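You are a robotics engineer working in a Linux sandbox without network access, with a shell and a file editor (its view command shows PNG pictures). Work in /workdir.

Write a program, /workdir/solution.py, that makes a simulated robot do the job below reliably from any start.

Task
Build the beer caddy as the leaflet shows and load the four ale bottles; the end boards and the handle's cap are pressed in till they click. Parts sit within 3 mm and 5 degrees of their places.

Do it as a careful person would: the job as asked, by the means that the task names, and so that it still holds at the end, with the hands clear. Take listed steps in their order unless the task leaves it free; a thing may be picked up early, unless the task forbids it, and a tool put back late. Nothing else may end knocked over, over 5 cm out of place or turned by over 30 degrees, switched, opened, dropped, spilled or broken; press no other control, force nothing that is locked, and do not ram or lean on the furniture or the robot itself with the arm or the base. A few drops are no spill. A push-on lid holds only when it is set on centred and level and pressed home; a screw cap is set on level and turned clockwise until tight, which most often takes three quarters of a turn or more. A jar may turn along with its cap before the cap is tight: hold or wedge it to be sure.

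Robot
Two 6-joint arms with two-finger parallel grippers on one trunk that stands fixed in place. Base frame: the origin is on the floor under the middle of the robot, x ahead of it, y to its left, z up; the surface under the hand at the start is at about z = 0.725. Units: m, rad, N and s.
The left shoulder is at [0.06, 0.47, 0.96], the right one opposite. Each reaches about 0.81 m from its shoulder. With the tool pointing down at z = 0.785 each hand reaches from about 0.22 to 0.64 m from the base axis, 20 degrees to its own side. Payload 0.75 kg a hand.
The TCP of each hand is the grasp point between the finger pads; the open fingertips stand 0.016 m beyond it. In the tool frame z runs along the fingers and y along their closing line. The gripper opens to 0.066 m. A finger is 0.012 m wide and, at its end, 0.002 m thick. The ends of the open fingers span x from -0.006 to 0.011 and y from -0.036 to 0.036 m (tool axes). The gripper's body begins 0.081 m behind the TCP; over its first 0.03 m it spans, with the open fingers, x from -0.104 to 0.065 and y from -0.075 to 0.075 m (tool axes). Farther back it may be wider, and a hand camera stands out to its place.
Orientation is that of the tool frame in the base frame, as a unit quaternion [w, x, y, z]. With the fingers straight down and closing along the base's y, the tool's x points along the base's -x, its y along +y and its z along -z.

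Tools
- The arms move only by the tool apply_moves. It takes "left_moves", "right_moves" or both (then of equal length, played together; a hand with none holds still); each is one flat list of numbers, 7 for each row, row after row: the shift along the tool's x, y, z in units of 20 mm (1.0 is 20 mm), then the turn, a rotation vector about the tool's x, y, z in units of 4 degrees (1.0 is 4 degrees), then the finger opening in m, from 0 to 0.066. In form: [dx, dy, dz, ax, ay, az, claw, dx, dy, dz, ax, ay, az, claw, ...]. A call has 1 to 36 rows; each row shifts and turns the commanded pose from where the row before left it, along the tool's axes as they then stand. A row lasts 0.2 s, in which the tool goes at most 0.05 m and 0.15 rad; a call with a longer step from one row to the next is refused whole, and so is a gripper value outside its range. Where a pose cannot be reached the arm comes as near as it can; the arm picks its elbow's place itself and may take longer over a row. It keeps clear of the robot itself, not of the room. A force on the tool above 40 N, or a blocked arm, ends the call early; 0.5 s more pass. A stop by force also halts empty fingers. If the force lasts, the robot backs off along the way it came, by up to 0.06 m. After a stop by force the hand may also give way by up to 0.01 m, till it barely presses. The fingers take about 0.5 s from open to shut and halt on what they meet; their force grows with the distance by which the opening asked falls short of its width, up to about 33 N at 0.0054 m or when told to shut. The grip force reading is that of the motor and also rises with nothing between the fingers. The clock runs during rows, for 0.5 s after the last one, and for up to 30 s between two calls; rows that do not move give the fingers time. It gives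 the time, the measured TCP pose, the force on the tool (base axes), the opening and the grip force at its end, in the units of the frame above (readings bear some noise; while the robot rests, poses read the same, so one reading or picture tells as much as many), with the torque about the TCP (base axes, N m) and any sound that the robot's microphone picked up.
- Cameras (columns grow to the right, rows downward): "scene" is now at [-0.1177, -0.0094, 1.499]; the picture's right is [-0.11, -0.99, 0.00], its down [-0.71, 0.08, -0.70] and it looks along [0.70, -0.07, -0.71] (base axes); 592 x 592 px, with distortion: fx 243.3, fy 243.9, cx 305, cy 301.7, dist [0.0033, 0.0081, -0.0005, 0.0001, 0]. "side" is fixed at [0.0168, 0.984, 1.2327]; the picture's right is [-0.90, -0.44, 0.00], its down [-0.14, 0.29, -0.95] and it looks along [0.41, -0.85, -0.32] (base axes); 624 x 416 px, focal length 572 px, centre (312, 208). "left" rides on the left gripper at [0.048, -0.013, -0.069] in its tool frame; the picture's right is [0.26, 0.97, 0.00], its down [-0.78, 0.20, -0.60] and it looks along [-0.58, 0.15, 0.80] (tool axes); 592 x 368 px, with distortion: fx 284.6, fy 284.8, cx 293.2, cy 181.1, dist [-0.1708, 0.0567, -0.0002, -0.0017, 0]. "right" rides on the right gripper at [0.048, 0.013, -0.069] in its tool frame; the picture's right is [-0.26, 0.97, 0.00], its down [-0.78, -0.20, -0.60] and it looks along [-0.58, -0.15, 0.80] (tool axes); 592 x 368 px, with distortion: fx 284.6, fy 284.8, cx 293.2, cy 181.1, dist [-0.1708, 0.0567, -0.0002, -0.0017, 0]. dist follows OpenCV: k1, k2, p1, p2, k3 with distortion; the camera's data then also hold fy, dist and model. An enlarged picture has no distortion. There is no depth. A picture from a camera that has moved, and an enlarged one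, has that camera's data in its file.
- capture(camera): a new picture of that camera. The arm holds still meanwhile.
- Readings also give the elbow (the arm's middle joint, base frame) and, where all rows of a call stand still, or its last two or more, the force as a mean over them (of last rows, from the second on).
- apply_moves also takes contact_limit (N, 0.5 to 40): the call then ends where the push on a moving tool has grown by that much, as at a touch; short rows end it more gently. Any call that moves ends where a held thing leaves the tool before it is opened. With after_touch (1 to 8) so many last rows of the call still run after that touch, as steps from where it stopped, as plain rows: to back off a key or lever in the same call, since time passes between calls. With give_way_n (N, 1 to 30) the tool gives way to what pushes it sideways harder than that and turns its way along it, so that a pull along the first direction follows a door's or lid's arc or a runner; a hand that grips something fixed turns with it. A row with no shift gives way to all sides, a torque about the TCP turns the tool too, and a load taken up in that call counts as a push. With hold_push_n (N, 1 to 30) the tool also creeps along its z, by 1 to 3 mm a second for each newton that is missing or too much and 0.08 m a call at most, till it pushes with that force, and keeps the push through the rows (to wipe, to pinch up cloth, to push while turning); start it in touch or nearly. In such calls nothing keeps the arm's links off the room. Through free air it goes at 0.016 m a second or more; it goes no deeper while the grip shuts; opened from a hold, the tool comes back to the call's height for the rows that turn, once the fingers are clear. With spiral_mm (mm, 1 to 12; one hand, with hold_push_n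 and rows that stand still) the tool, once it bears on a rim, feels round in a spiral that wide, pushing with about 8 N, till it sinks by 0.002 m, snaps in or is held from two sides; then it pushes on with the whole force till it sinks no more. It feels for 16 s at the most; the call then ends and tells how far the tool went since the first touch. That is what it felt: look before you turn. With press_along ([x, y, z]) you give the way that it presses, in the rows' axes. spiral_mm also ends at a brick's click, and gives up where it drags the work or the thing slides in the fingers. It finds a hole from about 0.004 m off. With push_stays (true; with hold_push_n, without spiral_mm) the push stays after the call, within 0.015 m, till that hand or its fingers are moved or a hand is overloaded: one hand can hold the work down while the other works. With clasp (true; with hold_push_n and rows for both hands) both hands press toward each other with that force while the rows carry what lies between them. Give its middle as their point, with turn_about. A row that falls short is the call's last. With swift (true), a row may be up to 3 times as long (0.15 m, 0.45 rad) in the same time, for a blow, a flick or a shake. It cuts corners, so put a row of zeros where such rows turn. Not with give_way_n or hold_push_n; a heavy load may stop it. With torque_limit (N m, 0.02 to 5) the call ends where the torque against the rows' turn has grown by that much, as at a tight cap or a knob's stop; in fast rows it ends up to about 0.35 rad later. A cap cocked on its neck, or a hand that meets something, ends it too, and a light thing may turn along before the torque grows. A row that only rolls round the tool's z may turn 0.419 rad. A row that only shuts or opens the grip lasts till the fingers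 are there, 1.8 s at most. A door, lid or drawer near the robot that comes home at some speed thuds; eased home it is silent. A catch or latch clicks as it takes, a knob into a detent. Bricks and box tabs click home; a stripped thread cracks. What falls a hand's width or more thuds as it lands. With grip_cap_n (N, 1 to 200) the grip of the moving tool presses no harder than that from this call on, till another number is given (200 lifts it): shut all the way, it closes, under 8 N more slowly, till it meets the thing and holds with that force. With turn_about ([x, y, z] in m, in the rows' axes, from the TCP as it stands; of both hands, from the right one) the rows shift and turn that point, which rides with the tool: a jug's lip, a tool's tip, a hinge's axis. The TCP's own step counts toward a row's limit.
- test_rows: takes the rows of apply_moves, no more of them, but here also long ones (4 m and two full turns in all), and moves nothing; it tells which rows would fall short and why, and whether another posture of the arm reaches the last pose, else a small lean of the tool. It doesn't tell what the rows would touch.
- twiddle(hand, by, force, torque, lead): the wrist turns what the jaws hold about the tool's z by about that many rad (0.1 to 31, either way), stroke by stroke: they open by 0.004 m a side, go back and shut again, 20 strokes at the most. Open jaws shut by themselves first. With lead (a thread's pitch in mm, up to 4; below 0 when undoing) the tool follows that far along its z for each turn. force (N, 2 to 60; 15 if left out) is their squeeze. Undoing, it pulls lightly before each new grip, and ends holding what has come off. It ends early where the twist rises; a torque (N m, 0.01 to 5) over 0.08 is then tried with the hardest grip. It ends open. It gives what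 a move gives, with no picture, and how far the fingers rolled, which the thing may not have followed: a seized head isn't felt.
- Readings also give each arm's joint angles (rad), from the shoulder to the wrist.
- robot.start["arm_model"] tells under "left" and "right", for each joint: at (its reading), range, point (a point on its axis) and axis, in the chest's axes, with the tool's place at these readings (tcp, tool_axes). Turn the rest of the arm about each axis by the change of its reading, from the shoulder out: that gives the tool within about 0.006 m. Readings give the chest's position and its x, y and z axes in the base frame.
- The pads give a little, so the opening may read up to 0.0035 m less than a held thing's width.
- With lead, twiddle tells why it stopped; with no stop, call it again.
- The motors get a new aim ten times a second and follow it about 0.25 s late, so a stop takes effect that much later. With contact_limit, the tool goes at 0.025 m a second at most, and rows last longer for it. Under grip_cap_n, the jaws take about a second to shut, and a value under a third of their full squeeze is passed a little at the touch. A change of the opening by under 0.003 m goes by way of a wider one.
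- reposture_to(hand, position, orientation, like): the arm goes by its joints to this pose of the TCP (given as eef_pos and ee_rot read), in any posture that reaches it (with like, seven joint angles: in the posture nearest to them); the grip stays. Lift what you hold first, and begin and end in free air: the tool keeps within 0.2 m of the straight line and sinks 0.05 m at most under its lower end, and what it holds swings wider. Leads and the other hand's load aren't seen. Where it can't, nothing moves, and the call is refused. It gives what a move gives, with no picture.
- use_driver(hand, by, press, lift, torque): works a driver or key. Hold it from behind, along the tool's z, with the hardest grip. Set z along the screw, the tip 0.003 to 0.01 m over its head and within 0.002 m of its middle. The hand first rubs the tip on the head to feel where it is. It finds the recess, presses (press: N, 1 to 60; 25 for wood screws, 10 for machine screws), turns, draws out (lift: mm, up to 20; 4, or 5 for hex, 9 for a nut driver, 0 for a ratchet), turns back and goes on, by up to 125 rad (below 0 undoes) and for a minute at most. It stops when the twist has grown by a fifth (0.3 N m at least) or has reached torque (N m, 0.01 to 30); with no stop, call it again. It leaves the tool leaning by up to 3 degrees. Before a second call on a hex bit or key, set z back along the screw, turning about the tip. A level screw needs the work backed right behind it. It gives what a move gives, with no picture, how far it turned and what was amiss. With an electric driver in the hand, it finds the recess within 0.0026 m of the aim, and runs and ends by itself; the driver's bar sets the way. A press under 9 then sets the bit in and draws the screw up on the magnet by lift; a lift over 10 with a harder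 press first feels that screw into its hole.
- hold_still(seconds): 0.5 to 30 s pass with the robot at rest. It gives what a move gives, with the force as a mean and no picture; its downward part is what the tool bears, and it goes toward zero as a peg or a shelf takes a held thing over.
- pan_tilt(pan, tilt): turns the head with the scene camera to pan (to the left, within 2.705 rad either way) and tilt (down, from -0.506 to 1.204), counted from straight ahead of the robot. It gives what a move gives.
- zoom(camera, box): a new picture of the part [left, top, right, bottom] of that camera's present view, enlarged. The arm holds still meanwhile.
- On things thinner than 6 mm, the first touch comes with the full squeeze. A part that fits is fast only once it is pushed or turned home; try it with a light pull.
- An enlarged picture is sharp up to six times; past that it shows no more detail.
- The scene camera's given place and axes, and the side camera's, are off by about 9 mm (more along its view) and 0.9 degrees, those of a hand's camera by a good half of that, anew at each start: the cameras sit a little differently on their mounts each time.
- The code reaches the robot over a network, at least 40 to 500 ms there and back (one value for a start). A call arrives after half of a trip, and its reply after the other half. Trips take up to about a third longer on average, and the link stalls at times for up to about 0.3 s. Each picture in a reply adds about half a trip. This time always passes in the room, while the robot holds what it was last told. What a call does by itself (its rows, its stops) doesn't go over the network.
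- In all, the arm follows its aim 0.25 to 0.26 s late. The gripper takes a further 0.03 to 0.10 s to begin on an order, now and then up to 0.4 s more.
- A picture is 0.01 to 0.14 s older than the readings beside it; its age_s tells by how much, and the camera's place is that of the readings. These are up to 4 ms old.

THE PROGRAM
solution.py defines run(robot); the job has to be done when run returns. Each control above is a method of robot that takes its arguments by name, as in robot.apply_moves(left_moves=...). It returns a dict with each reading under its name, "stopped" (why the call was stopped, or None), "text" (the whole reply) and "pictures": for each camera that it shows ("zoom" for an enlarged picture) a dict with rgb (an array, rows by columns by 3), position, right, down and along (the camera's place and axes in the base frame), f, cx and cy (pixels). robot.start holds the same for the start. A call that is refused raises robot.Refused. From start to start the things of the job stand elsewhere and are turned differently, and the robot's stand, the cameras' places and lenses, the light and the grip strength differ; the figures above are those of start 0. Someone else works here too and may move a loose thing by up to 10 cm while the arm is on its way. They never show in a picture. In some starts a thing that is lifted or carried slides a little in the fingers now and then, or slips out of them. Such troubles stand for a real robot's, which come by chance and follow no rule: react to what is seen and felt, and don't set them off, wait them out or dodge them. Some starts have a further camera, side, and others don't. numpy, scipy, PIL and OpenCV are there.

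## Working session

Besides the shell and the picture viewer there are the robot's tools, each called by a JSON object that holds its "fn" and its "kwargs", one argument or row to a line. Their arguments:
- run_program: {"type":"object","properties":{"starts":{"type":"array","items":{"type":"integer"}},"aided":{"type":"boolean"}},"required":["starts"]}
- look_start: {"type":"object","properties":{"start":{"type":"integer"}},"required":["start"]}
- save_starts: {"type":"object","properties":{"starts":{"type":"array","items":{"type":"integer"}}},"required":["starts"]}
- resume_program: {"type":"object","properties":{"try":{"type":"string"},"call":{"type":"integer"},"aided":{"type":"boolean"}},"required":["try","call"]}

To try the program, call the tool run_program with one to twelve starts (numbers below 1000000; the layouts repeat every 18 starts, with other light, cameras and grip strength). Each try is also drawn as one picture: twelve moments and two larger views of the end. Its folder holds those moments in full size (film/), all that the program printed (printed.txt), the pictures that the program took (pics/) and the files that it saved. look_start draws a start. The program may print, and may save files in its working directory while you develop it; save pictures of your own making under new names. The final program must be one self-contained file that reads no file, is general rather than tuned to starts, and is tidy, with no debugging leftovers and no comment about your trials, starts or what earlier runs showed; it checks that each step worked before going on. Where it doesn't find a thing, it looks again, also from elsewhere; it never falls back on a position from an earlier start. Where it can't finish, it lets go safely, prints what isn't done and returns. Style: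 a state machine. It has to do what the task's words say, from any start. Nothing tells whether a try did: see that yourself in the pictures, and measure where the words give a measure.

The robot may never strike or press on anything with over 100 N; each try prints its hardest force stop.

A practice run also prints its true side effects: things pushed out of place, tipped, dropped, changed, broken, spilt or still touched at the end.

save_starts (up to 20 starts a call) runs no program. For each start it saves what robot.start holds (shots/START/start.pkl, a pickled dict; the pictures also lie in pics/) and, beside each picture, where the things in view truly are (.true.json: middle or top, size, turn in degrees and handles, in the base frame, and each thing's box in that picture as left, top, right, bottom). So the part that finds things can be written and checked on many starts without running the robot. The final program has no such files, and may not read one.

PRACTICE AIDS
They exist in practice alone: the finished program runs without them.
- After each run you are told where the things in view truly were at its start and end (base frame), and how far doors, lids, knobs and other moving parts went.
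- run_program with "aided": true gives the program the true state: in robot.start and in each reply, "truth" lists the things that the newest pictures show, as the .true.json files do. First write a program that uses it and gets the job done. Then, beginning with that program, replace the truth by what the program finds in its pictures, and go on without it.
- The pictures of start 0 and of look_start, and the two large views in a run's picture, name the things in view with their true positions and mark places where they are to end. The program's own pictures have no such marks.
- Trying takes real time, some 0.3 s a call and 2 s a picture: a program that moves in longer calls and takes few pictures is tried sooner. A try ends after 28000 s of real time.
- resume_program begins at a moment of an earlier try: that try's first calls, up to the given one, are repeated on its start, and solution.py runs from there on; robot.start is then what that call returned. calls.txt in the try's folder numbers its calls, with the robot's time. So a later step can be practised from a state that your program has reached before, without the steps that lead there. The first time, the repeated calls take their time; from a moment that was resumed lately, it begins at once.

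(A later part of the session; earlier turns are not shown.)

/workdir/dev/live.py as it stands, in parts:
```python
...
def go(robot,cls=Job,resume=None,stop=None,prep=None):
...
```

```bash
cd /workdir; cat src/k_job.py dev/live.py dev/off.py dev/harness.py tools/*.py tools/last.sh
```

```text
# ---------------------------------------------------------------- the job

LEAFLET = [
    ("the right end board", "board", BoardFitting, shift((0, -0.082, 0.009))),
    ("the left end board", "board", BoardFitting, shift((0, 0.082, 0.009))),
    ("the back slat", "slat", SlatFitting, shift((0.0787, 0, 0.063))),
    ("the front slat", "slat", SlatFitting, shift((-0.0787, 0, 0.063))),
    ("the handle", "handle", HandleFitting, HANDLE_SEAT),
    ("the handle's cap", "cap", CapFitting, HANDLE_SEAT @ CAP_ON_HANDLE),
    ("the back left bottle", "bottle", BottleFitting, shift((0.041, 0.035, 0.01))),
    ("the back right bottle", "bottle", BottleFitting, shift((0.041, -0.035, 0.01))),
    ("the front left bottle", "bottle", BottleFitting, shift((-0.041, 0.035, 0.01))),
    ("the front right bottle", "bottle", BottleFitting, shift((-0.041, -0.035, 0.01))),
]

State = enum.Enum("State", "SURVEY CALIBRATE CHOOSE LOCATE PLAN GRASP HAND_OVER CARRY FIT RELEASE CHECK INSPECT "
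                           "RECOVER GIVE_UP DONE")


class Job:
    """The state machine. Each state is a method of the same name that returns the next state."""

    def __init__(self, robot):
        self.scene, self.state = Scene(robot), State.SURVEY
        self.base = self.station = self.transfer = self.checker = None
        self.finished, self.setbacks = {}, 0

    def step(self):
        try:
            self.state = getattr(self, self.state.name.lower())()
        except (Setback, self.scene.robot.Refused) as trouble:
            print(f"{self.state.name}: {trouble}")
            self.setbacks += 1
            self.state = State.RECOVER if self.setbacks < 8 else State.GIVE_UP

    def loose(self, *names):
        """The parts of these kinds that are still to be built in, the nearest first."""
        built_in = [transfer.part for transfer in self.finished.values()]
        return sorted((part for part in self.scene.parts if part.name in names and part not in built_in),
                      key=lambda part: part.middle()[0] - 0.3 * part.middle()[1])

    def nearer_arm(self, part):
        return self.scene.left if part.middle()[1] > 0 else self.scene.right

    def survey(self):
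        raise NotImplementedError

    def calibrate(self):
        """Each hand's camera learns its place from the fingers, and its arm's errors from views of the base."""
        scene = self.scene
        for arm in scene.arms:
            if arm.slop:
                picture = scene.snap(arm.camera, apply(arm.tool.world(), arm.fingers.shape.edges[:, :3]), 0.012)
                scene.belief.fit(picture, [arm.fingers], list, 0.5)
                tried, good = [], 0
                while good < 4:
                    good += scene.view(arm, self.base, distances=(0.24, 0.42), heights=(35, 85), unlike=tried[-3:]).all()
                    tried.append(arm.q)
                    if len(tried) > good + 3:
                        raise Setback("the base isn't seen where it was")
                arm.retire()
                arm.slop = 0
        rack_y = scene.named("rack")[0].middle()[1]
        self.station = shift((max(scene.room[0, 3] + 0.102, 0.34), np.clip(0, rack_y - 0.25, rack_y - 0.218), BENCH_Z))
        return State.CHOOSE

    def choose(self):
        """Takes up the next thing to do: making room, moving the base within reach, or a step of the leaflet."""
        scene = self.scene
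        if "the base" not in self.finished:
            for part in self.loose("bottle") + self.loose("cap"):
                if self.station_gap(part.name, part.middle()) < -0.005:
                    if not self.put_aside(part):
                        raise Setback(f"there is no place to put the {part.name} aside")
                    return State.LOCATE
            self.transfer = Transfer(scene, "the base", self.base, None, self.station)
            return State.LOCATE
        self.base.relabel(self.station)
        for title, name, kind, seat in LEAFLET:
            if title not in self.finished:
                self.transfer = kind(scene, title, self.loose(name)[0], self.base, seat)
                return State.LOCATE
        return State.INSPECT

    def station_gap(self, name, spots):
        """How far a part that stands at these spots keeps out of the room needed for building."""
        half = (0.15, 0.165) if name == "bottle" else (0.135, 0.15)
        return (np.abs(spots - self.station[:3, 3])[..., :2] - half).max(-1)

    def free_spots(self, part):
        """Spots on the bench, to the right of the station, where the part could wait; the best first."""
        room, radius = self.scene.room, part.shape.corners[:, 0].max()
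        spots = apply(room, list(itertools.product(np.arange(0.015 + radius, 0.295, 0.01), np.arange(-0.56, -0.1, 0.01), [0])))
        gaps = np.min([np.abs(apply(inv(self.base.world()), spots)[:, :2]).max(1) - 0.1 - radius,
                       spots[:, 1] - room[1, 3] + 0.59 - radius,
                       self.station_gap(part.name, spots) + 0.015,
                       *(np.linalg.norm((spots - other.middle())[:, :2], axis=1) - 0.03 - radius
                         for other in self.loose("bottle", "cap") if other is not part)], 0)
        ways = np.linalg.norm((spots - part.middle())[:, :2], axis=1)
        costs = ways - 6 * np.minimum(gaps, 0.05) + spots[:, 0] * (1 if part.name == "cap" else -1)
        costs[(gaps < 0.015) | (ways < 0.04) | (spots[:, 1] > self.station[1, 3] - 0.09)] = np.inf
        while np.isfinite(costs.min()):
            spot = spots[costs.argmin()]
            costs[np.linalg.norm(spots - spot, axis=1) < 0.035] = np.inf
            yield shift(spot)

    def put_aside(self, part, helps=lambda: True):
        """Takes up moving the part to a free spot where that helps; tells whether there is one."""
        was, options = part.T, []
        for rank, spot in enumerate(itertools.islice(self.free_spots(part), 14)):
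            part.T = spot
            useful = helps()
            part.T = was
            transfer = Transfer(self.scene, None, part, None, spot)
            if useful and transfer.plan():
                options.append((transfer.cost + 0.7 * rank, transfer))
                if transfer.cost < 4 or len(options) == 4:
                    break
        if options:
            self.transfer = min(options, key=lambda option: option[0])[1]
        return bool(options)

    def locate(self):
        part = self.transfer.part
        arm = self.nearer_arm(part)
        self.scene.other(arm).retire()
        self.scene.unsettle(part, 1, 0.5)
        if not self.scene.view(arm, part).all():
            self.find(part)
        return State.PLAN

    def plan(self):
        transfer = self.transfer
        if transfer.plan():
            if not transfer.arm:
                return State.GRASP
            return State.CARRY if len(transfer.holds) == 1 else State.HAND_OVER
        bottles = [part for part in self.loose("bottle") if part is not transfer.part]
        if bottles and not transfer.arm and transfer.plan(ignore=bottles):
            for count in range(1, len(bottles) + 1):
                for first, *others in itertools.permutations(bottles, count):
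                    if transfer.plan([first, *others]) and self.put_aside(first, lambda: transfer.plan(others)):
                        return State.LOCATE
        raise Setback(f"there is no way to move the {transfer.part.name}")

    def grasp(self):
        self.transfer.grasp()
        return State.PLAN

    def hand_over(self):
        self.transfer.hand_over()
        return State.PLAN

    def carry(self):
        self.transfer.carry()
        return State.FIT

    def fit(self):
        self.transfer.fit()
        return State.RELEASE

    def release(self):
        self.checker = self.transfer.release()
        return State.CHECK

    def check(self):
        transfer = self.transfer
        if not transfer.check(self.checker):
            raise Setback(f"the {transfer.part.name} doesn't sit in its place")
        if transfer.title:
            self.finished[transfer.title], self.setbacks = transfer, 0
        return State.CHOOSE

    def inspect(self):
        for arm in self.scene.arms:
            arm.retire()
        return State.DONE

    def recover(self):
        return State.GIVE_UP

    def give_up(self):
        return State.DONE


def run(robot):
    job = Job(robot)
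    while job.state is not State.DONE:
        job.step()
"""runs the job with logging, saving of states, and optional truth"""
from off import *
import glob
def log_methods():
    def wrap(cls,name,after):
        f=getattr(cls,name)
        def g(self,*a,**k):
            r=f(self,*a,**k); after(self,*a); return r
        setattr(cls,name,g)
    def w(T,*a):
        e=rotvec((T.part.seen_from(T.host)@inv(T.seat))[:3,:3])/DEG
        print('  watch',Rec.cur.n,'off',*(T.offsets()*1e3).round(1),'rot',e.round(1),'doubt',(T.part.doubt(T.host,shift(T.lead))*1e3).round(1)[:3])
    wrap(Transfer,'watch',w)
    wrap(Arm,'grip',lambda a,o:print('  grip',a.side,Rec.cur.n,o,'->',round(a.width*1e3,1)))
    wrap(Transfer,'wiggle',lambda T,*a:print('  wiggle',a[0]*1e3//.1/10,a[1],a[3]*1e3))
    def seated(T):
        m=shift(T.part.shape.middle()); print('  seated?',(twist_of(inv(T.seat@m)@T.part.seen_from(T.host)@m)/[MM,MM,MM,DEG,DEG,DEG]).round(1))
    wrap(Transfer,'is_seated',seated)
    _t=Scene.track
    def track(S,pic,part,members):
        b=part.seen_from(pic.camera)@shift(part.shape.middle()); SH.clear(); r=_t(S,pic,part,members)
        d=twist_of(inv(b)@part.seen_from(pic.camera)@shift(part.shape.middle()))
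        print('      see',Rec.cur.n,pic.camera.name,part.name,'ok' if r else 'NO',' '.join(SH),'moved %.1f mm %.1f deg'%(norm(d[:3])*1e3,norm(d[3:])/DEG)); return r
    Scene.track=track; _r=Fit.run
    def run(F):
        s=_r(F); SH.append('%.2f/%d/z%.0f'%(s or 0,len(F.outline),norm(F.moved))); return s
    Fit.run=run
SH=[]; VERBOSE[0]=False; log_methods()
def near_truth(J,part):
    c=[T for k,T in truth_objs(list(J.scene.robot.truth)+[dict(name='parts rack',centre=[9,9,9],yaw=0)]) if k==part.name]
    return c and min(c,key=lambda T:norm(T[:3,3]-part.world()[:3,3]))
class Aided(Job):
    def survey(J):
        S=J.scene
        for a in S.arms: a.retire()
        th=S.robot.capture(camera='scene')['truth']; o=[np.array(t['centre'][:2])-lay.ref[t['name']] for t in th if t['name'] in lay.ref][0]
        populate(S,th,o,spread_of((4,4,.5),(.2,.2,1.5))); J.base,=S.named('base'); S.named('handle')[0].loosen(spread_of(3,1))
        S.look(S.head,J.base); return State.CALIBRATE
    def find(J,part): raise Setback('lost '+part.name)
def go(robot,cls=Job,resume=None,stop=None,prep=None):
    if resume:
        Rec(robot,resume[1]); J=pickle.load(open(glob.glob('/workdir/runs/%s*/state_%d.pkl'%resume)[0],'rb'))
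        for p in J.scene.parts: p.shape=SHAPES[p.name]
        if J.transfer: J.transfer.grips=GRIPS[J.transfer.part.name]
    else: J=cls(Rec(robot))
    if prep: prep(J)
    R=Rec.cur; out=R.out
    try:
        while J.state is not State.DONE:
            T=J.transfer; extra=''
            if J.state in (State.GRASP,State.HAND_OVER): extra=' > '.join('%s%s z%s'%(h.arm.side[0],(h.grip[:3,3]*1e3).round().astype(int),(h.at@h.grip)[:3,2].round(1))+str(h.posture().round(1)) for h in T.holds)
            print(J.state.name,'call',R.n,'t',round(R.t),'cpu',round(time.process_time()),T and (T.title or 'aside '+T.part.name),extra)
            pickle.dump(J,open('state_%d.pkl'%R.n,'wb'))
            if stop and stop(J) or os.path.exists('/workdir/STOP'): break
            J.step()
    except Exception:
        import traceback; traceback.print_exc(file=sys.stdout); traceback.print_exc(limit=-3,file=out)
    print('END',J.state.name,'call',R.n,'t',round(R.t),'cpu',round(time.process_time()),'finished',len(J.finished)); print(J.state.name,len(J.finished),file=out)
"""dry run of the planning on a perfect fake robot"""
from harness import *
import lay
def populate(S,things,o,spread=spread_of(1,.1)):
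    for k,T in truth_objs(things):
        if k=='handle': T=T@shift(-.004*Z)
        p=S.add(k,None,T,spread)
        if k=='rack':
            if T[0,0]<0: p.T=T@turn(np.pi*Z)
    S.room=shift((.31+o[0],S.named('rack')[0].T[1,3],BENCH_Z))
class Fake:
    Refused=KeyError
    def __init__(s,n): s.start=pickle.load(open(f'/workdir/shots/{n}/start.pkl','rb')); s.t=0
def play(S,rows):
    S.robot.t+=max(map(len,rows.values()))*.2+1
    for a in rows:
        a.read(a.root@a.linkage.tool(a.aim)); a.width=a.claw or (J.transfer.grips.width); a.fingers.shape=finger_shape(round(a.width,3))
def why(P,arm,berth,grips):
    hand=hand_balls(P.grips.opening)
    tools=[berth.world(berth.seats,o)[:,None]@grips for o in berth.entry]; tools+=[tools[-1]@shift(-b*Z) for b in (.02,.04)]
    q=arm.posture(np.reshape(tools,(len(tools),-1,4,4))); sl=arm.linkage.slack(q); ok=(sl.min(0)>.03)&(np.ptp(q,axis=0).max(1)<1.5)
    s='%s n=%d slack ok per step %s all %d best %.2f'%(arm.side,len(ok),(sl>.03).sum(1),ok.sum(),sl.min(0).max())
    if ok.any():
        g=np.array([arm.clearance(x[ok],P.obstacles,hand) for x in q]); s+=' gaps max %s joint %.1f n %d'%((g.max(1)*1e3).round(1),g.min(0).max()*1e3,(g.min(0)>0).sum())
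    return s
def explain(P):
    print('   no plan for',P.part.name,P.part.middle(),'->',P.berth.world(P.berth.seats[0])[:3,3],'held' if P.holder else '')
    for a in P.scene.arms:
        if not P.holder: print('    take',why(P,a,Berth(None,P.part.world()@SYMMETRIES[P.part.name],[P.lift]),P.grips.poses))
        print('    put ',why(P,a,P.berth,P.grips.poses))
_find=Route.find
def find(R):
    t=time.process_time(); r=_find(R); t=time.process_time()-t
    if r is None or t>1.5 or len(r)>130: print('    route',r and len(r),'%.1fs'%t,R.arm.side,*R.ends,*[R.arm.pose_at(q)[:3,3] for q in R.ends],R.tight.min(1)*1e3+3)
    return r
Route.find=find
if __name__=='__main__':
  Scene.play=play; Scene.look=lambda S,c,*p:np.ones(len(p),bool); Scene.snap=lambda *a:None; Belief.fit=lambda *a:1
  def fit(T):
      if T.host: T.post_lookout()
      if T.part.name=='cap': T.prop=Prop(T.scene,T.scene.named('handle')[0])
      for e in T.berth.entry[1:]: T.arm.glide(T.arm.bringing(T.berth.world(T.seat,e)))
  for c in [Transfer]+Transfer.__subclasses__(): c.fit=fit
  _best=Planner.best
  def best(P):
      p=_best(P); P.scene.last=p
      if not p and os.environ.get('V'): explain(P)
      return p
  Planner.best=best
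  for s in map(int,sys.argv[1:]):
    J=Job(Fake(s)); S=J.scene; populate(S,lay.things(s),lay.stand(s)); J.base,=S.named('base'); J.state=State.CALIBRATE; print('== layout',s,lay.stand(s)); t0=time.process_time(); t1=t0
    for a in S.arms: a.retire()
    while J.state is not State.DONE:
        st=J.state; J.step(); T=J.transfer
        if J.state is State.GRASP:
            f=lambda h:'%s%s z%s'%(h.arm.side[0],(h.grip[:3,3]*1e3).round().astype(int),h.grip[:3,2].round(1))
            line='  %s %s cost %.1f'%(T.title or 'aside '+T.part.name+str(T.seat[:2,3]),' > '.join(map(f,T.holds)),S.last.cost)
        if st is State.CHECK: print(line,'cpu %.0f'%(time.process_time()-t1)); t1=time.process_time()
    print('  sim',round(S.robot.t),'cpu',round(time.process_time()-t0),len(J.finished))
import os; os.environ['OMP_NUM_THREADS']=os.environ['OPENBLAS_NUM_THREADS']='1'
import sys,pickle,time,re; sys.path.insert(0,'/workdir/dev')
import caddy
from caddy import *
cv2.setNumThreads(1)
try:
    import threadpoolctl; threadpoolctl.threadpool_limits(1)
except Exception: pass
np.set_printoptions(suppress=True,linewidth=200,precision=2)
KNOWN=('stopped','text','time_s','pictures','truth','chest position','chest axes','head pan, tilt','taken','stops so far')
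class Rec:
    """logs every call"""
    cur=None
    def __init__(s,robot,n0=0): s.r=robot; s.start=robot.start; s.Refused=robot.Refused; s.n=n0; s.t=0; s.truth=robot.start.get('truth'); s.f=open('log.pkl','wb'); Rec.cur=s; s.out=sys.stdout; sys.stdout=open('log.txt','w',1)
    def __getattr__(s,n):
        if n.startswith('__'): raise AttributeError(n)
        def f(**k):
            r=getattr(s.r,n)(**k); s.n+=1; s.t=r.get('time_s',s.t)
            if r.get('truth'): s.truth=r['truth']
            pickle.dump((s.n,n,k,{a:b for a,b in r.items() if a!='pictures'}),s.f); s.f.flush()
            ex={a:b for a,b in r.items() if a not in KNOWN and 'of its own' not in a and not re.match('(left|right)(_(eef|ee_|ft_|wrist_t|gripper_w|grasp_f|joint a|elbow|mean f)| joints allow)',a)}
            if ex or r.get('stopped'): print('   !! call',s.n,'t',s.t,r.get('stopped'),ex)
            return r
        return f
    def __reduce__(s): return (_cur,())
def _cur(): return Rec.cur
_run=Fit.run; VERBOSE=[True]
def run_fit(self):
    before=self.poses(); d0=[p.doubt(self.picture.camera) for p in self.parts]
    share=_run(self); pic=self.picture; n=Rec.cur.n if Rec.cur else getattr(pic,'tag',0)
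    if not hasattr(pic,'im'): pic.im=cv2.resize(pic.rgb[...,::-1],None,fx=2,fy=2,interpolation=cv2.INTER_CUBIC)
    if share is not None:
        for p,m in zip(self.outline.pixels,self.met): cv2.circle(pic.im,tuple(np.clip(np.rint(((p+.5)*2-.5)*16),-1e5,1e5).astype(int)),14,(0,255,0) if m>.5 else (0,0,255),-1,cv2.LINE_AA,4)
    os.makedirs('ov',exist_ok=True); cv2.imwrite('ov/%03d.jpg'%n,pic.im)
    if VERBOSE[0]: print('   fit',n,'+'.join(p.name for p in self.parts),'n',len(self.outline),'share',share and round(share,2),'z',round(norm(self.moved),1),'moved',twist_of(inv(before[0])@self.poses()[0])*1e3,'doubt',d0[0]*1e3)
    return share
Fit.run=run_fit
def save(obj,name=None):
    pickle.dump(obj,open('state_%s.pkl'%(name or Rec.cur.n),'wb')); print('saved state at call',Rec.cur.n,'t',Rec.cur.t,'cpu',round(time.process_time()))
def truth_objs(things):
    import vis0; return vis0.truth_objs(things)
def load(p):
    o=[]
    with open(p,'rb') as f:
        while True:
            try: o.append(pickle.load(f))
            except EOFError: return o
import glob
open('/workdir/dev/caddy.py','w').write(''.join(open(f).read() for f in sorted(glob.glob('/workdir/src/*.py'))))
import sys; sys.path.insert(0,'/workdir/dev')
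from harness import *
import glob
d=glob.glob('/workdir/runs/%s*'%sys.argv[1])[0]; a,b=map(int,sys.argv[2:4]); sides=sys.argv[4:] or ['right']
for n,name,k,r in load(d+'/log.pkl'):
    if a<=n<=b and name=='apply_moves':
        for s in sides:
            print(n,s[0],len(k.get(s+'_moves',[]))//7,'t',r['time_s'],'p',np.array(r[s+'_eef_pos'])*1e3,'F',r[s+'_ft_force'],'M',r[s+'_wrist_torque'],'w',r[s+'_gripper_width'],r[s+'_grasp_force'],'q',np.delete(r[s+'_joint angles'],2),r.get('heard',''),(r['stopped'] or '')[:60])
def sub(name,a,b,n=1):
    import glob; path=name if '/' in name else glob.glob('/workdir/src/%s*'%name)[0]
    s=open(path).read(); assert a in s,(path,a); open(path,'w').write(s.replace(a,b,n))
def between(name,a,b,new):
    """replace from a up to (not including) b"""
    import glob; path=name if '/' in name else glob.glob('/workdir/src/%s*'%name)[0]
    s=open(path).read(); i=s.index(a); j=s.index(b,i+1) if b else len(s); open(path,'w').write(s[:i]+new+s[j:])
import atexit,os; atexit.register(lambda:os.system('python3 /workdir/tools/build.py'))
import sys
from PIL import Image, ImageDraw
out=sys.argv[1]; cols=int(sys.argv[2]); sc=float(sys.argv[3]); fs=sys.argv[4:]
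ims=[Image.open(f).convert('RGB') for f in fs]
ims=[i.resize((int(i.width*sc),int(i.height*sc)),Image.LANCZOS) for i in ims]
w=max(i.width for i in ims);h=max(i.height for i in ims)
W=Image.new('RGB',(cols*w,((len(ims)+cols-1)//cols)*h))
d=ImageDraw.Draw(W)
for k,i in enumerate(ims):
    W.paste(i,((k%cols)*w,(k//cols)*h)); d.text(((k%cols)*w+2,(k//cols)*h+2),fs[k].split('/')[-1][:-4],fill=(0,255,255))
W.save(out)
d=$(ls -d /workdir/runs/* | tail -1); echo $d; cut -c1-${1:-230} $d/log.txt
```

```bash
cd /workdir; sed -i "s/if T.part.name=='cap': T.prop/if T.part.name=='cap' and T.host: T.prop/" dev/off.py
cat > solution.py <<'E'
import sys; sys.path.insert(0,'/workdir/dev')
from live import *
def run(robot): go(robot,Aided)
E
cd dev; V=1 timeout 500 python3 off.py 11 2>&1 | cut -c1-220 | tail -40
```

```text
== layout 11 [0.  0.1]
  aside bottle[ 0.35 -0.15] r[  0  -6 185] z[ 0.   0.8 -0.6] cost 0.4 cpu 2
  the base l[ 2 -2 30] z[-0.2  0.3 -0.9] cost 2.4 cpu 0
  the right end board l[  2   0 162] z[ 0.7  0.  -0.7] cost 2.1 cpu 1
  the left end board l[ 40   0 114] z[-0.7  0.  -0.7] cost 2.0 cpu 1
  the back slat l[ 0 -3 33] z[ 0.   0.2 -1. ] cost 2.6 cpu 1
  the front slat l[ 0 -3 34] z[ 0.  0. -1.] cost 1.3 cpu 1
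  the handle l[ 0  5 -5] z[ 0.  -0.9  0.3] cost 3.0 cpu 1
   no plan for cap [ 0.47 -0.11  0.73] -> [ 0.41 -0.05  0.92] 
    take left n=288 slack ok per step [12 16 26] all 10 best 0.11 gaps max [-25.1 -22.1 -20.7] joint -26.9 n 0
    put  left n=288 slack ok per step [0 0 0 0] all 0 best -0.18
    take right n=288 slack ok per step [201 199 198] all 197 best 0.48 gaps max [17.1 21.5 16.9] joint 13.3 n 14
    put  right n=288 slack ok per step [249 248 248 242] all 234 best 0.72 gaps max [23.5  7.  18.7 27.7] joint 7.0 n 14
   no plan for cap [ 0.47 -0.11  0.73] -> [ 0.41 -0.05  0.92] 
    take left n=288 slack ok per step [12 16 26] all 10 best 0.11 gaps max [-25.1 -22.1 -20.7] joint -26.9 n 0
    put  left n=288 slack ok per step [0 0 0 0] all 0 best -0.18
    take right n=288 slack ok per step [201 199 198] all 197 best 0.48 gaps max [4.5 9.8 7.6] joint 4.5 n 2
    put  right n=288 slack ok per step [249 248 248 242] all 234 best 0.72 gaps max [16.9  6.9 18.7 27.7] joint 6.9 n 7
  aside bottle[ 0.49 -0.19] r[  0  -2 189] z[ 0.   0.8 -0.6] cost 0.4 cpu 1
  the handle's cap r[ 0 -8 16] z[ 0.   0.6 -0.8] cost 4.3 cpu 2
   no plan for bottle [ 0.42 -0.24  0.86] -> [0.45 0.08 0.73] held
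    put  left n=1008 slack ok per step [386 466 519 530 514 501] all 382 best 0.71 gaps max [50.  50.  49.5 14.2 21.  33.4] joint 14.2 n 65
    put  right n=1008 slack ok per step [117 172 196 223 230 233] all 100 best 0.38 gaps max [50.  50.  37.1  5.3 12.5 20.5] joint 5.3 n 8
PLAN: there is no way to move the bottle
  sim 603 cpu 11 7
```

{"fn": "run_program", "kwargs": {
  "starts": [0],
  "aided": true
}}

```text
start 0: the program ran to its end; ended at 707 s after 323 calls; force stops 0; side effects: caddy handle is still touched; picture: runs/029_start0/film.png
truly, at the start (base frame, m): caddy base middle [0.505, -0.047, 0.736], turned -89.0 degrees; caddy slat middle [0.455, 0.195, 0.753], turned -89.0 degrees; caddy slat middle [0.5, 0.195, 0.753], turned -89.0 degrees; caddy handle middle [0.401, 0.188, 0.751], turned 1.0 degrees; ale bottle middle [0.435, -0.204, 0.828], turned -90.0 degrees; ale bottle middle [0.455, -0.314, 0.828], turned -164.0 degrees; ale bottle middle [0.539, -0.2, 0.828], turned -94.0 degrees; ale bottle middle [0.582, -0.294, 0.828], turned -174.0 degrees; caddy end board middle [0.547, 0.196, 0.837], turned 1.0 degrees; caddy end board middle [0.597, 0.196, 0.837], turned 1.0 degrees; handle end cap middle [0.367, -0.261, 0.734], turned 41.0 degrees; mill hopper middle [0.44, -0.425, 0.752], turned -90.0 degrees; mill spindle middle [0.565, -0.43, 0.791], turned -90.0 degrees; spindle rest middle [0.565, -0.43, 0.733], turned -90.0 degrees; parts rack middle [0.495, 0.195, 0.745], turned -89.0 degrees; mill drawer middle [0.428, -0.52, 0.746], turned -90.0 degrees
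truly, at the end (base frame, m): caddy base middle [0.412, -0.05, 0.736], turned -92.0 degrees; caddy slat middle [0.491, -0.053, 0.807], turned -92.0 degrees; caddy slat middle [0.334, -0.047, 0.807], turned -92.0 degrees; caddy handle middle [0.417, 0.128, 0.916], turned -2.0 degrees; ale bottle middle [0.435, -0.204, 0.828], turned -90.0 degrees; ale bottle middle [0.455, -0.314, 0.828], turned -164.0 degrees; ale bottle middle [0.539, -0.2, 0.828], turned -94.0 degrees; ale bottle middle [0.582, -0.294, 0.828], turned -174.0 degrees; caddy end board middle [0.409, -0.132, 0.838], turned -92.0 degrees; caddy end board middle [0.415, 0.031, 0.838], turned 88.0 degrees; handle end cap middle [0.367, -0.261, 0.734], turned 41.0 degrees; parts rack middle [0.496, 0.195, 0.745], turned -89.0 degrees; whole butter stick middle [0.39, 0.4, 0.747], turned -90.0 degrees; microwave dish middle [0.49, 0.445, 0.748], turned -90.0 degrees; butter board middle [0.39, 0.445, 0.728], turned -90.0 degrees; microwave dish lid middle [0.595, 0.445, 0.737], turned -90.0 degrees
DONE 5
```

```bash
cd /workdir; grep -n "" runs/029_start0/log.txt | sed -n '/the back slat/,$p' | grep -v "see " | cut -c1-200 | head -90; tail -40 runs/029_start0/log.txt | cut -c1-200
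```

```text
138:LOCATE call 138 t 341 cpu 11 the back slat 
140:PLAN call 141 t 349 cpu 11 the back slat 
141:GRASP call 141 t 349 cpu 11 the back slat l[  0 -60  35] z[ 0.  -0.6 -0.8][ 0.2  0.6  1.9  1.2  0.7 -2.3] > r[ 0  4 33] z[-0.   0.3 -0.9][0.8 0.4 1.1 0.2 1.4 2.4]
143:  grip left 146 0 -> 7.0
145:PLAN call 148 t 371 cpu 12 the back slat 
146:HAND_OVER call 148 t 371 cpu 12 the back slat l[ -1 -58  35] z[ 0.  -0.6 -0.8][ 0.2  0.5  1.9  1.1  0.8 -2.1] > r[ 0  4 33] z[ 0.   0.3 -0.9][1.1 0.4 1.1 0.1 1.3 2.7]
150:  grip right 160 0 -> 7.0
151:  grip left 161 0.026000000000000002 -> 26.0
153:PLAN call 164 t 416 cpu 12 the back slat 
154:CARRY call 164 t 416 cpu 12 the back slat 
155:FIT call 165 t 421 cpu 12 the back slat 
162:  watch 169 off [-0.6  3.  70.8] [ 0.6  3.  74.4] rot [ 1.2 -0.9 -0.4] doubt [0.2 0.1 0.3]
169:  watch 173 off [ 0.6  1.  45.4] [ 1.1  1.  45.7] rot [ 0.1 -0.2 -0.2] doubt [0.2 0.1 0.2]
176:  watch 177 off [ 0.8  3.7 30.2] [ 2.3  3.4 40.5] rot [ 3.6 -0.6 -0.6] doubt [0.2 0.1 0.2]
177:  wiggle 38.4 1.5 1.0
184:  watch 181 off [ 0.5  1.4 37. ] [ 0.9  1.4 38.2] rot [ 0.4 -0.2 -0.2] doubt [0.2 0.1 0.2]
185:  wiggle 36.1 1.5 1.4
192:  watch 185 off [-0.2 -0.7 36.8] [-1.4 -0.7 36.2] rot [-0.2  0.2  0.4] doubt [0.2 0.1 0.2]
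193:  wiggle 34.8 1.5 1.8000000000000003
200:  watch 189 off [-1.1 -0.5 31.1] [-0.8 -0.5 30.3] rot [-0.3  0.2 -0.1] doubt [0.2 0.1 0.2]
207:  watch 193 off [ 3.   0.3 19.5] [ 3.8  0.3 19.8] rot [ 0.1 -0.7 -0.3] doubt [0.2 0.2 0.2]
208:  wiggle 17.8 1.5 1.0
215:  watch 197 off [ 0.3 -0.9 16.4] [ 0.5 -0.9 16.3] rot [-0.   0.  -0.1] doubt [0.2 0.2 0.2]
216:  wiggle 14.3 1.5 1.4
223:  watch 201 off [ 0.3 -0.   8.3] [ 0.2 -0.   7.5] rot [-0.3  0.   0.1] doubt [0.2 0.1 0.2]
230:  watch 205 off [0.8 0.5 4.4] [0.6 0.5 5.2] rot [ 0.3 -0.3  0.1] doubt [0.2 0.1 0.2]
231:  wiggle 3.2 2 1.0
238:  watch 209 off [ 0.2 -0.5  2. ] [ 0.2 -0.5  1.2] rot [-0.3  0.1 -0. ] doubt [0.2 0.1 0.2]
239:  wiggle 0.0 2 1.4
246:  watch 213 off [0.9 0.4 2.2] [0.8 0.4 2.4] rot [ 0.1 -0.4  0.1] doubt [0.2 0.1 0.2]
247:  wiggle 0.4 2 1.8000000000000003
254:  watch 217 off [-0.1 -0.4 -0.6] [-0.2 -0.4 -0.3] rot [ 0.1 -0.   0. ] doubt [0.2 0.1 0.2]
255:RELEASE call 217 t 492 cpu 16 the back slat 
256:  grip right 218 0.026000000000000002 -> 26.0
257:CHECK call 219 t 498 cpu 16 the back slat 
260:  seated? [ 0.1  0.8  0.   0.3  0.2 -0. ]
261:CHOOSE call 221 t 502 cpu 17 the back slat 
262:LOCATE call 221 t 502 cpu 17 the front slat 
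264:PLAN call 224 t 515 cpu 17 the front slat 
265:GRASP call 224 t 515 cpu 17 the front slat l[ 0  3 33] z[ 0.  -0.2 -1. ][0.5 0.7 1.5 0.3 0.8 1.9]
267:  grip left 231 0 -> 6.7
269:PLAN call 233 t 542 cpu 17 the front slat 
270:CARRY call 233 t 542 cpu 18 the front slat 
271:FIT call 234 t 550 cpu 18 the front slat 
278:  watch 238 off [ 0.5 -4.5 71.8] [ 0.2 -4.4 74.4] rot [-0.9 -0.3 -0.1] doubt [0.1 0.1 0.2]
285:  watch 243 off [ 0.6 -1.  43.8] [ 0.8 -1.  44.9] rot [-0.4 -0.   0.1] doubt [0.1 0.1 0.2]
292:  watch 247 off [ 1.4 -0.9 36.5] [ 2.1 -0.9 37.5] rot [-0.4 -0.3  0.2] doubt [0.1 0.1 0.2]
293:  wiggle 35.5 1.5 1.0
300:  watch 251 off [-2.7  0.  34.4] [-3.4  0.  33.1] rot [ 0.5  0.2 -0.2] doubt [0.1 0.1 0.2]
307:  watch 255 off [-0.2 -2.3 19.8] [-0.  -2.3 19.5] rot [0.1 0.1 0.1] doubt [0.1 0.1 0.2]
308:  wiggle 17.8 1.5 1.0
315:  watch 259 off [ 0.4 -0.7 19.6] [ 0.2 -0.7 18.9] rot [ 0.3  0.  -0.1] doubt [0.1 0.1 0.2]
316:  wiggle 17.6 1.5 1.4
323:  watch 263 off [-1.   0.2 15.1] [-0.8  0.2 14.4] rot [ 0.2 -0.1  0. ] doubt [0.1 0.1 0.2]
330:  watch 267 off [ 0.1 -0.7  2.1] [ 0.2 -0.7  1.9] rot [ 0.1 -0.1  0.1] doubt [0.1 0.1 0.2]
331:  wiggle 0.0 2 1.0
338:  watch 271 off [-0.6  0.3  0.3] [-0.7  0.3 -0.7] rot [ 0.3  0.3 -0. ] doubt [0.1 0.1 0.2]
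339:RELEASE call 271 t 600 cpu 21 the front slat 
340:  grip left 272 0.026000000000000002 -> 25.8
341:CHECK call 273 t 606 cpu 21 the front slat 
344:  seated? [-1.   0.5  0.  -0.1  0.  -0.3]
345:CHOOSE call 275 t 610 cpu 22 the front slat 
346:LOCATE call 275 t 610 cpu 22 the handle 
348:PLAN call 278 t 618 cpu 22 the handle 
349:GRASP call 278 t 618 cpu 22 the handle l[ 0  4 -4] z[ 0.  -0.2 -1. ][ 0.4  0.5  2.1  0.4  0.5 -1.5]
351:  grip left 283 0 -> 28.3
353:PLAN call 285 t 639 cpu 22 the handle 
354:CARRY call 285 t 639 cpu 22 the handle 
355:FIT call 286 t 642 cpu 22 the handle 
362:  watch 290 off [  2.3 220.3  -2.2] rot [0.1 0.2 0.5] doubt [0.2 0.4 0.2]
369:  watch 294 off [  1.4 199.3  -0.3] rot [ 0.1 -0.8 -0. ] doubt [0.2 0.4 0.2]
376:  watch 298 off [  0.3 200.3  -0.5] rot [ 0.1 -0.5  0.3] doubt [0.2 0.4 0.2]
383:  watch 302 off [  1.3 180.3  -2.6] rot [ 0.6 -0.2  0.4] doubt [0.2 0.3 0.2]
384:  wiggle 178.3 1.5 1.0
391:  watch 306 off [ -0.7 180.2  -0.9] rot [ 0.5  0.  -0. ] doubt [0.2 0.4 0.2]
392:  wiggle 178.1 1.5 1.4
399:  watch 310 off [ -1.3 180.3  -1.1] rot [-0.1  0.6 -0.2] doubt [0.2 0.4 0.2]
400:  wiggle 178.3 1.5 1.8000000000000003
407:  watch 314 off [ -0.  180.   -1.9] rot [0.6 0.  0.5] doubt [0.2 0.4 0.2]
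408:  wiggle 178.0 1.5 2.2
415:  watch 318 off [ -2.3 180.4  -1.9] rot [-0.  0.  0.] doubt [0.2 0.3 0.2]
416:  wiggle 178.4 1.5 2.6000000000000005
423:  watch 322 off [ -0.8 180.2  -3.5] rot [0.3 0.1 0.6] doubt [0.2 0.3 0.2]
424:  wiggle 178.2 1.5 3.0
425:FIT: the handle doesn't go in
426:RECOVER call 323 t 707 cpu 28 the handle 
427:GIVE_UP call 323 t 707 cpu 28 the handle 
428:END DONE call 323 t 707 cpu 28 finished 5
      see 306 scene base ok 0.97/1347/z2 moved 0.4 mm 0.1 deg
      see 306 scene handle ok 0.89/226/z2 moved 0.4 mm 0.1 deg
  watch 306 off [ -0.7 180.2  -0.9] rot [ 0.5  0.  -0. ] doubt [0.2 0.4 0.2]
  wiggle 178.1 1.5 1.4
      see 308 right base ok 0.93/926/z6 moved 3.3 mm 0.2 deg
      see 308 right handle ok 0.93/236/z1 moved 0.3 mm 0.3 deg
      see 309 left base ok 0.77/83/z1 0.74/84/z0 0.77/85/z0 moved 0.1 mm 0.1 deg
      see 309 left handle ok 0.84/243/z2 moved 0.4 mm 0.2 deg
      see 310 scene base ok 0.94/1354/z3 moved 0.6 mm 0.1 deg
      see 310 scene handle ok 0.89/224/z2 moved 0.3 mm 0.1 deg
  watch 310 off [ -1.3 180.3  -1.1] rot [-0.1  0.6 -0.2] doubt [0.2 0.4 0.2]
  wiggle 178.3 1.5 1.8000000000000003
      see 312 right base ok 0.93/897/z5 moved 2.5 mm 0.2 deg
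      see 312 right handle ok 0.90/236/z1 moved 1.3 mm 0.9 deg
      see 313 left base ok 0.77/81/z1 0.76/79/z1 0.77/81/z1 moved 0.2 mm 0.1 deg
      see 313 left handle ok 0.81/239/z1 moved 0.3 mm 0.2 deg
      see 314 scene base ok 0.94/1349/z3 moved 0.6 mm 0.1 deg
      see 314 scene handle ok 0.88/223/z2 moved 0.4 mm 0.2 deg
  watch 314 off [ -0.  180.   -1.9] rot [0.6 0.  0.5] doubt [0.2 0.4 0.2]
  wiggle 178.0 1.5 2.2
      see 316 right base ok 0.56/902/z5 0.96/933/z2 moved 3.9 mm 0.1 deg
      see 316 right handle ok 0.90/238/z1 moved 0.5 mm 0.2 deg
      see 317 left base ok 0.72/83/z1 0.76/81/z0 0.74/80/z0 moved 0.4 mm 0.1 deg
      see 317 left handle ok 0.83/242/z2 moved 0.7 mm 0.3 deg
      see 318 scene base ok 0.93/1345/z2 moved 0.6 mm 0.0 deg
      see 318 scene handle ok 0.87/224/z2 moved 0.4 mm 0.1 deg
  watch 318 off [ -2.3 180.4  -1.9] rot [-0.  0.  0.] doubt [0.2 0.3 0.2]
  wiggle 178.4 1.5 2.6000000000000005
      see 320 right base ok 0.95/935/z6 moved 3.2 mm 0.2 deg
      see 320 right handle ok 0.86/237/z1 moved 0.9 mm 0.5 deg
      see 321 left base ok 0.77/83/z1 0.77/81/z1 0.74/79/z0 moved 0.3 mm 0.1 deg
      see 321 left handle ok 0.84/239/z2 moved 0.4 mm 0.2 deg
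      see 322 scene base ok 0.93/1343/z3 moved 0.7 mm 0.1 deg
      see 322 scene handle ok 0.85/222/z2 moved 0.3 mm 0.2 deg
  watch 322 off [ -0.8 180.2  -3.5] rot [0.3 0.1 0.6] doubt [0.2 0.3 0.2]
  wiggle 178.2 1.5 3.0
FIT: the handle doesn't go in
RECOVER call 323 t 707 cpu 28 the handle 
GIVE_UP call 323 t 707 cpu 28 the handle 
END DONE call 323 t 707 cpu 28 finished 5
```

View /workdir/runs/029_start0/film.png

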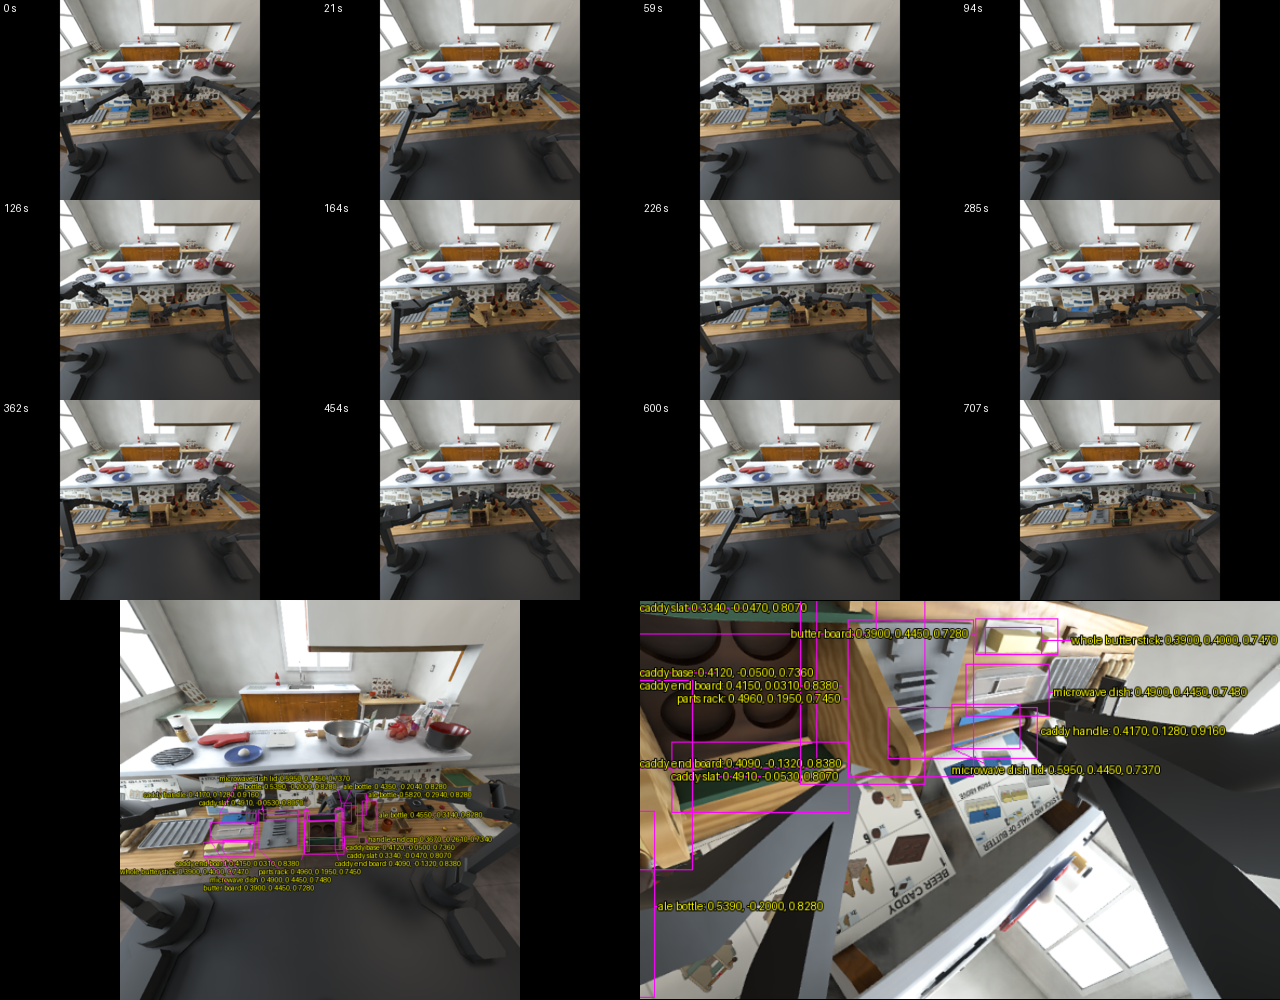

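```bash
cd /workdir; python3 tools/calls.py 029_start0 286 323 left | cut -c1-200; python3 tools/mont.py /tmp/m.png 2 0.6 runs/029_start0/ov/{296,297,298,312}.jpg
```

```text
286 l 9 t 642.1 p [415.  283.  925.9] F [2.2, -0.2, -0.4] M [-0.01, -0.03, -0.02] w 0.0283 33.7 q [ 0.45  0.03  2.04  0.12  0.71 -1.21]  
287 l 0 t 646.2 p [414.5 283.  926.1] F [0.6, -1.1, -1.3] M [0.01, -0.03, -0.01] w 0.0283 33.1 q [ 0.45  0.03  2.05  0.12  0.72 -1.21]  
291 l 18 t 652.1 p [414.6 261.9 928.1] F [0.2, 0.7, -0.1] M [0.05, 0.03, 0.0] w 0.0283 33.2 q [ 0.5   0.05  2.01  0.1   0.72 -1.15]  
295 l 17 t 657.4 p [412.5 262.9 927.8] F [0.5, 0.7, -0.9] M [0.03, 0.02, 0.01] w 0.0283 33.2 q [ 0.5   0.05  2.01  0.1   0.73 -1.15]  
299 l 12 t 661.8 p [412.6 241.7 927.5] F [-2.0, 1.7, -1.4] M [0.1, -0.03, -0.02] w 0.0283 32.8 q [ 0.55  0.09  1.96  0.08  0.76 -1.08]  
303 l 24 t 668.8 p [413.1 238.9 929.1] F [0.2, 2.4, -1.0] M [0.06, 0.03, -0.01] w 0.0283 32.4 q [ 0.55  0.09  1.95  0.1   0.76 -1.1 ]  
307 l 25 t 675.9 p [413.  235.6 927.2] F [-0.1, 1.7, -1.1] M [0.07, -0.03, 0.09] w 0.0283 33.1 q [ 0.55  0.1   1.95  0.12  0.75 -1.12]  
311 l 24 t 682.8 p [413.9 232.7 928.3] F [0.1, 3.1, -0.1] M [0.06, -0.02, 0.01] w 0.0283 33.1 q [ 0.56  0.1   1.95  0.11  0.74 -1.1 ]  
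315 l 28 t 690.5 p [414.6 228.5 926.5] F [0.5, 1.8, -0.6] M [-0.01, -0.03, 0.12] w 0.0283 32.5 q [ 0.56  0.11  1.94  0.13  0.73 -1.12]  
319 l 30 t 698.6 p [416.8 225.3 926.1] F [0.6, 1.1, -1.2] M [0.03, -0.02, 0.05] w 0.0283 33.2 q [ 0.56  0.12  1.93  0.13  0.74 -1.12]  
323 l 30 t 706.6 p [418.6 220.6 926.7] F [2.2, -0.1, 0.0] M [0.03, 0.05, 0.01] w 0.0283 33.4 q [ 0.56  0.14  1.91  0.15  0.74 -1.14]  
```

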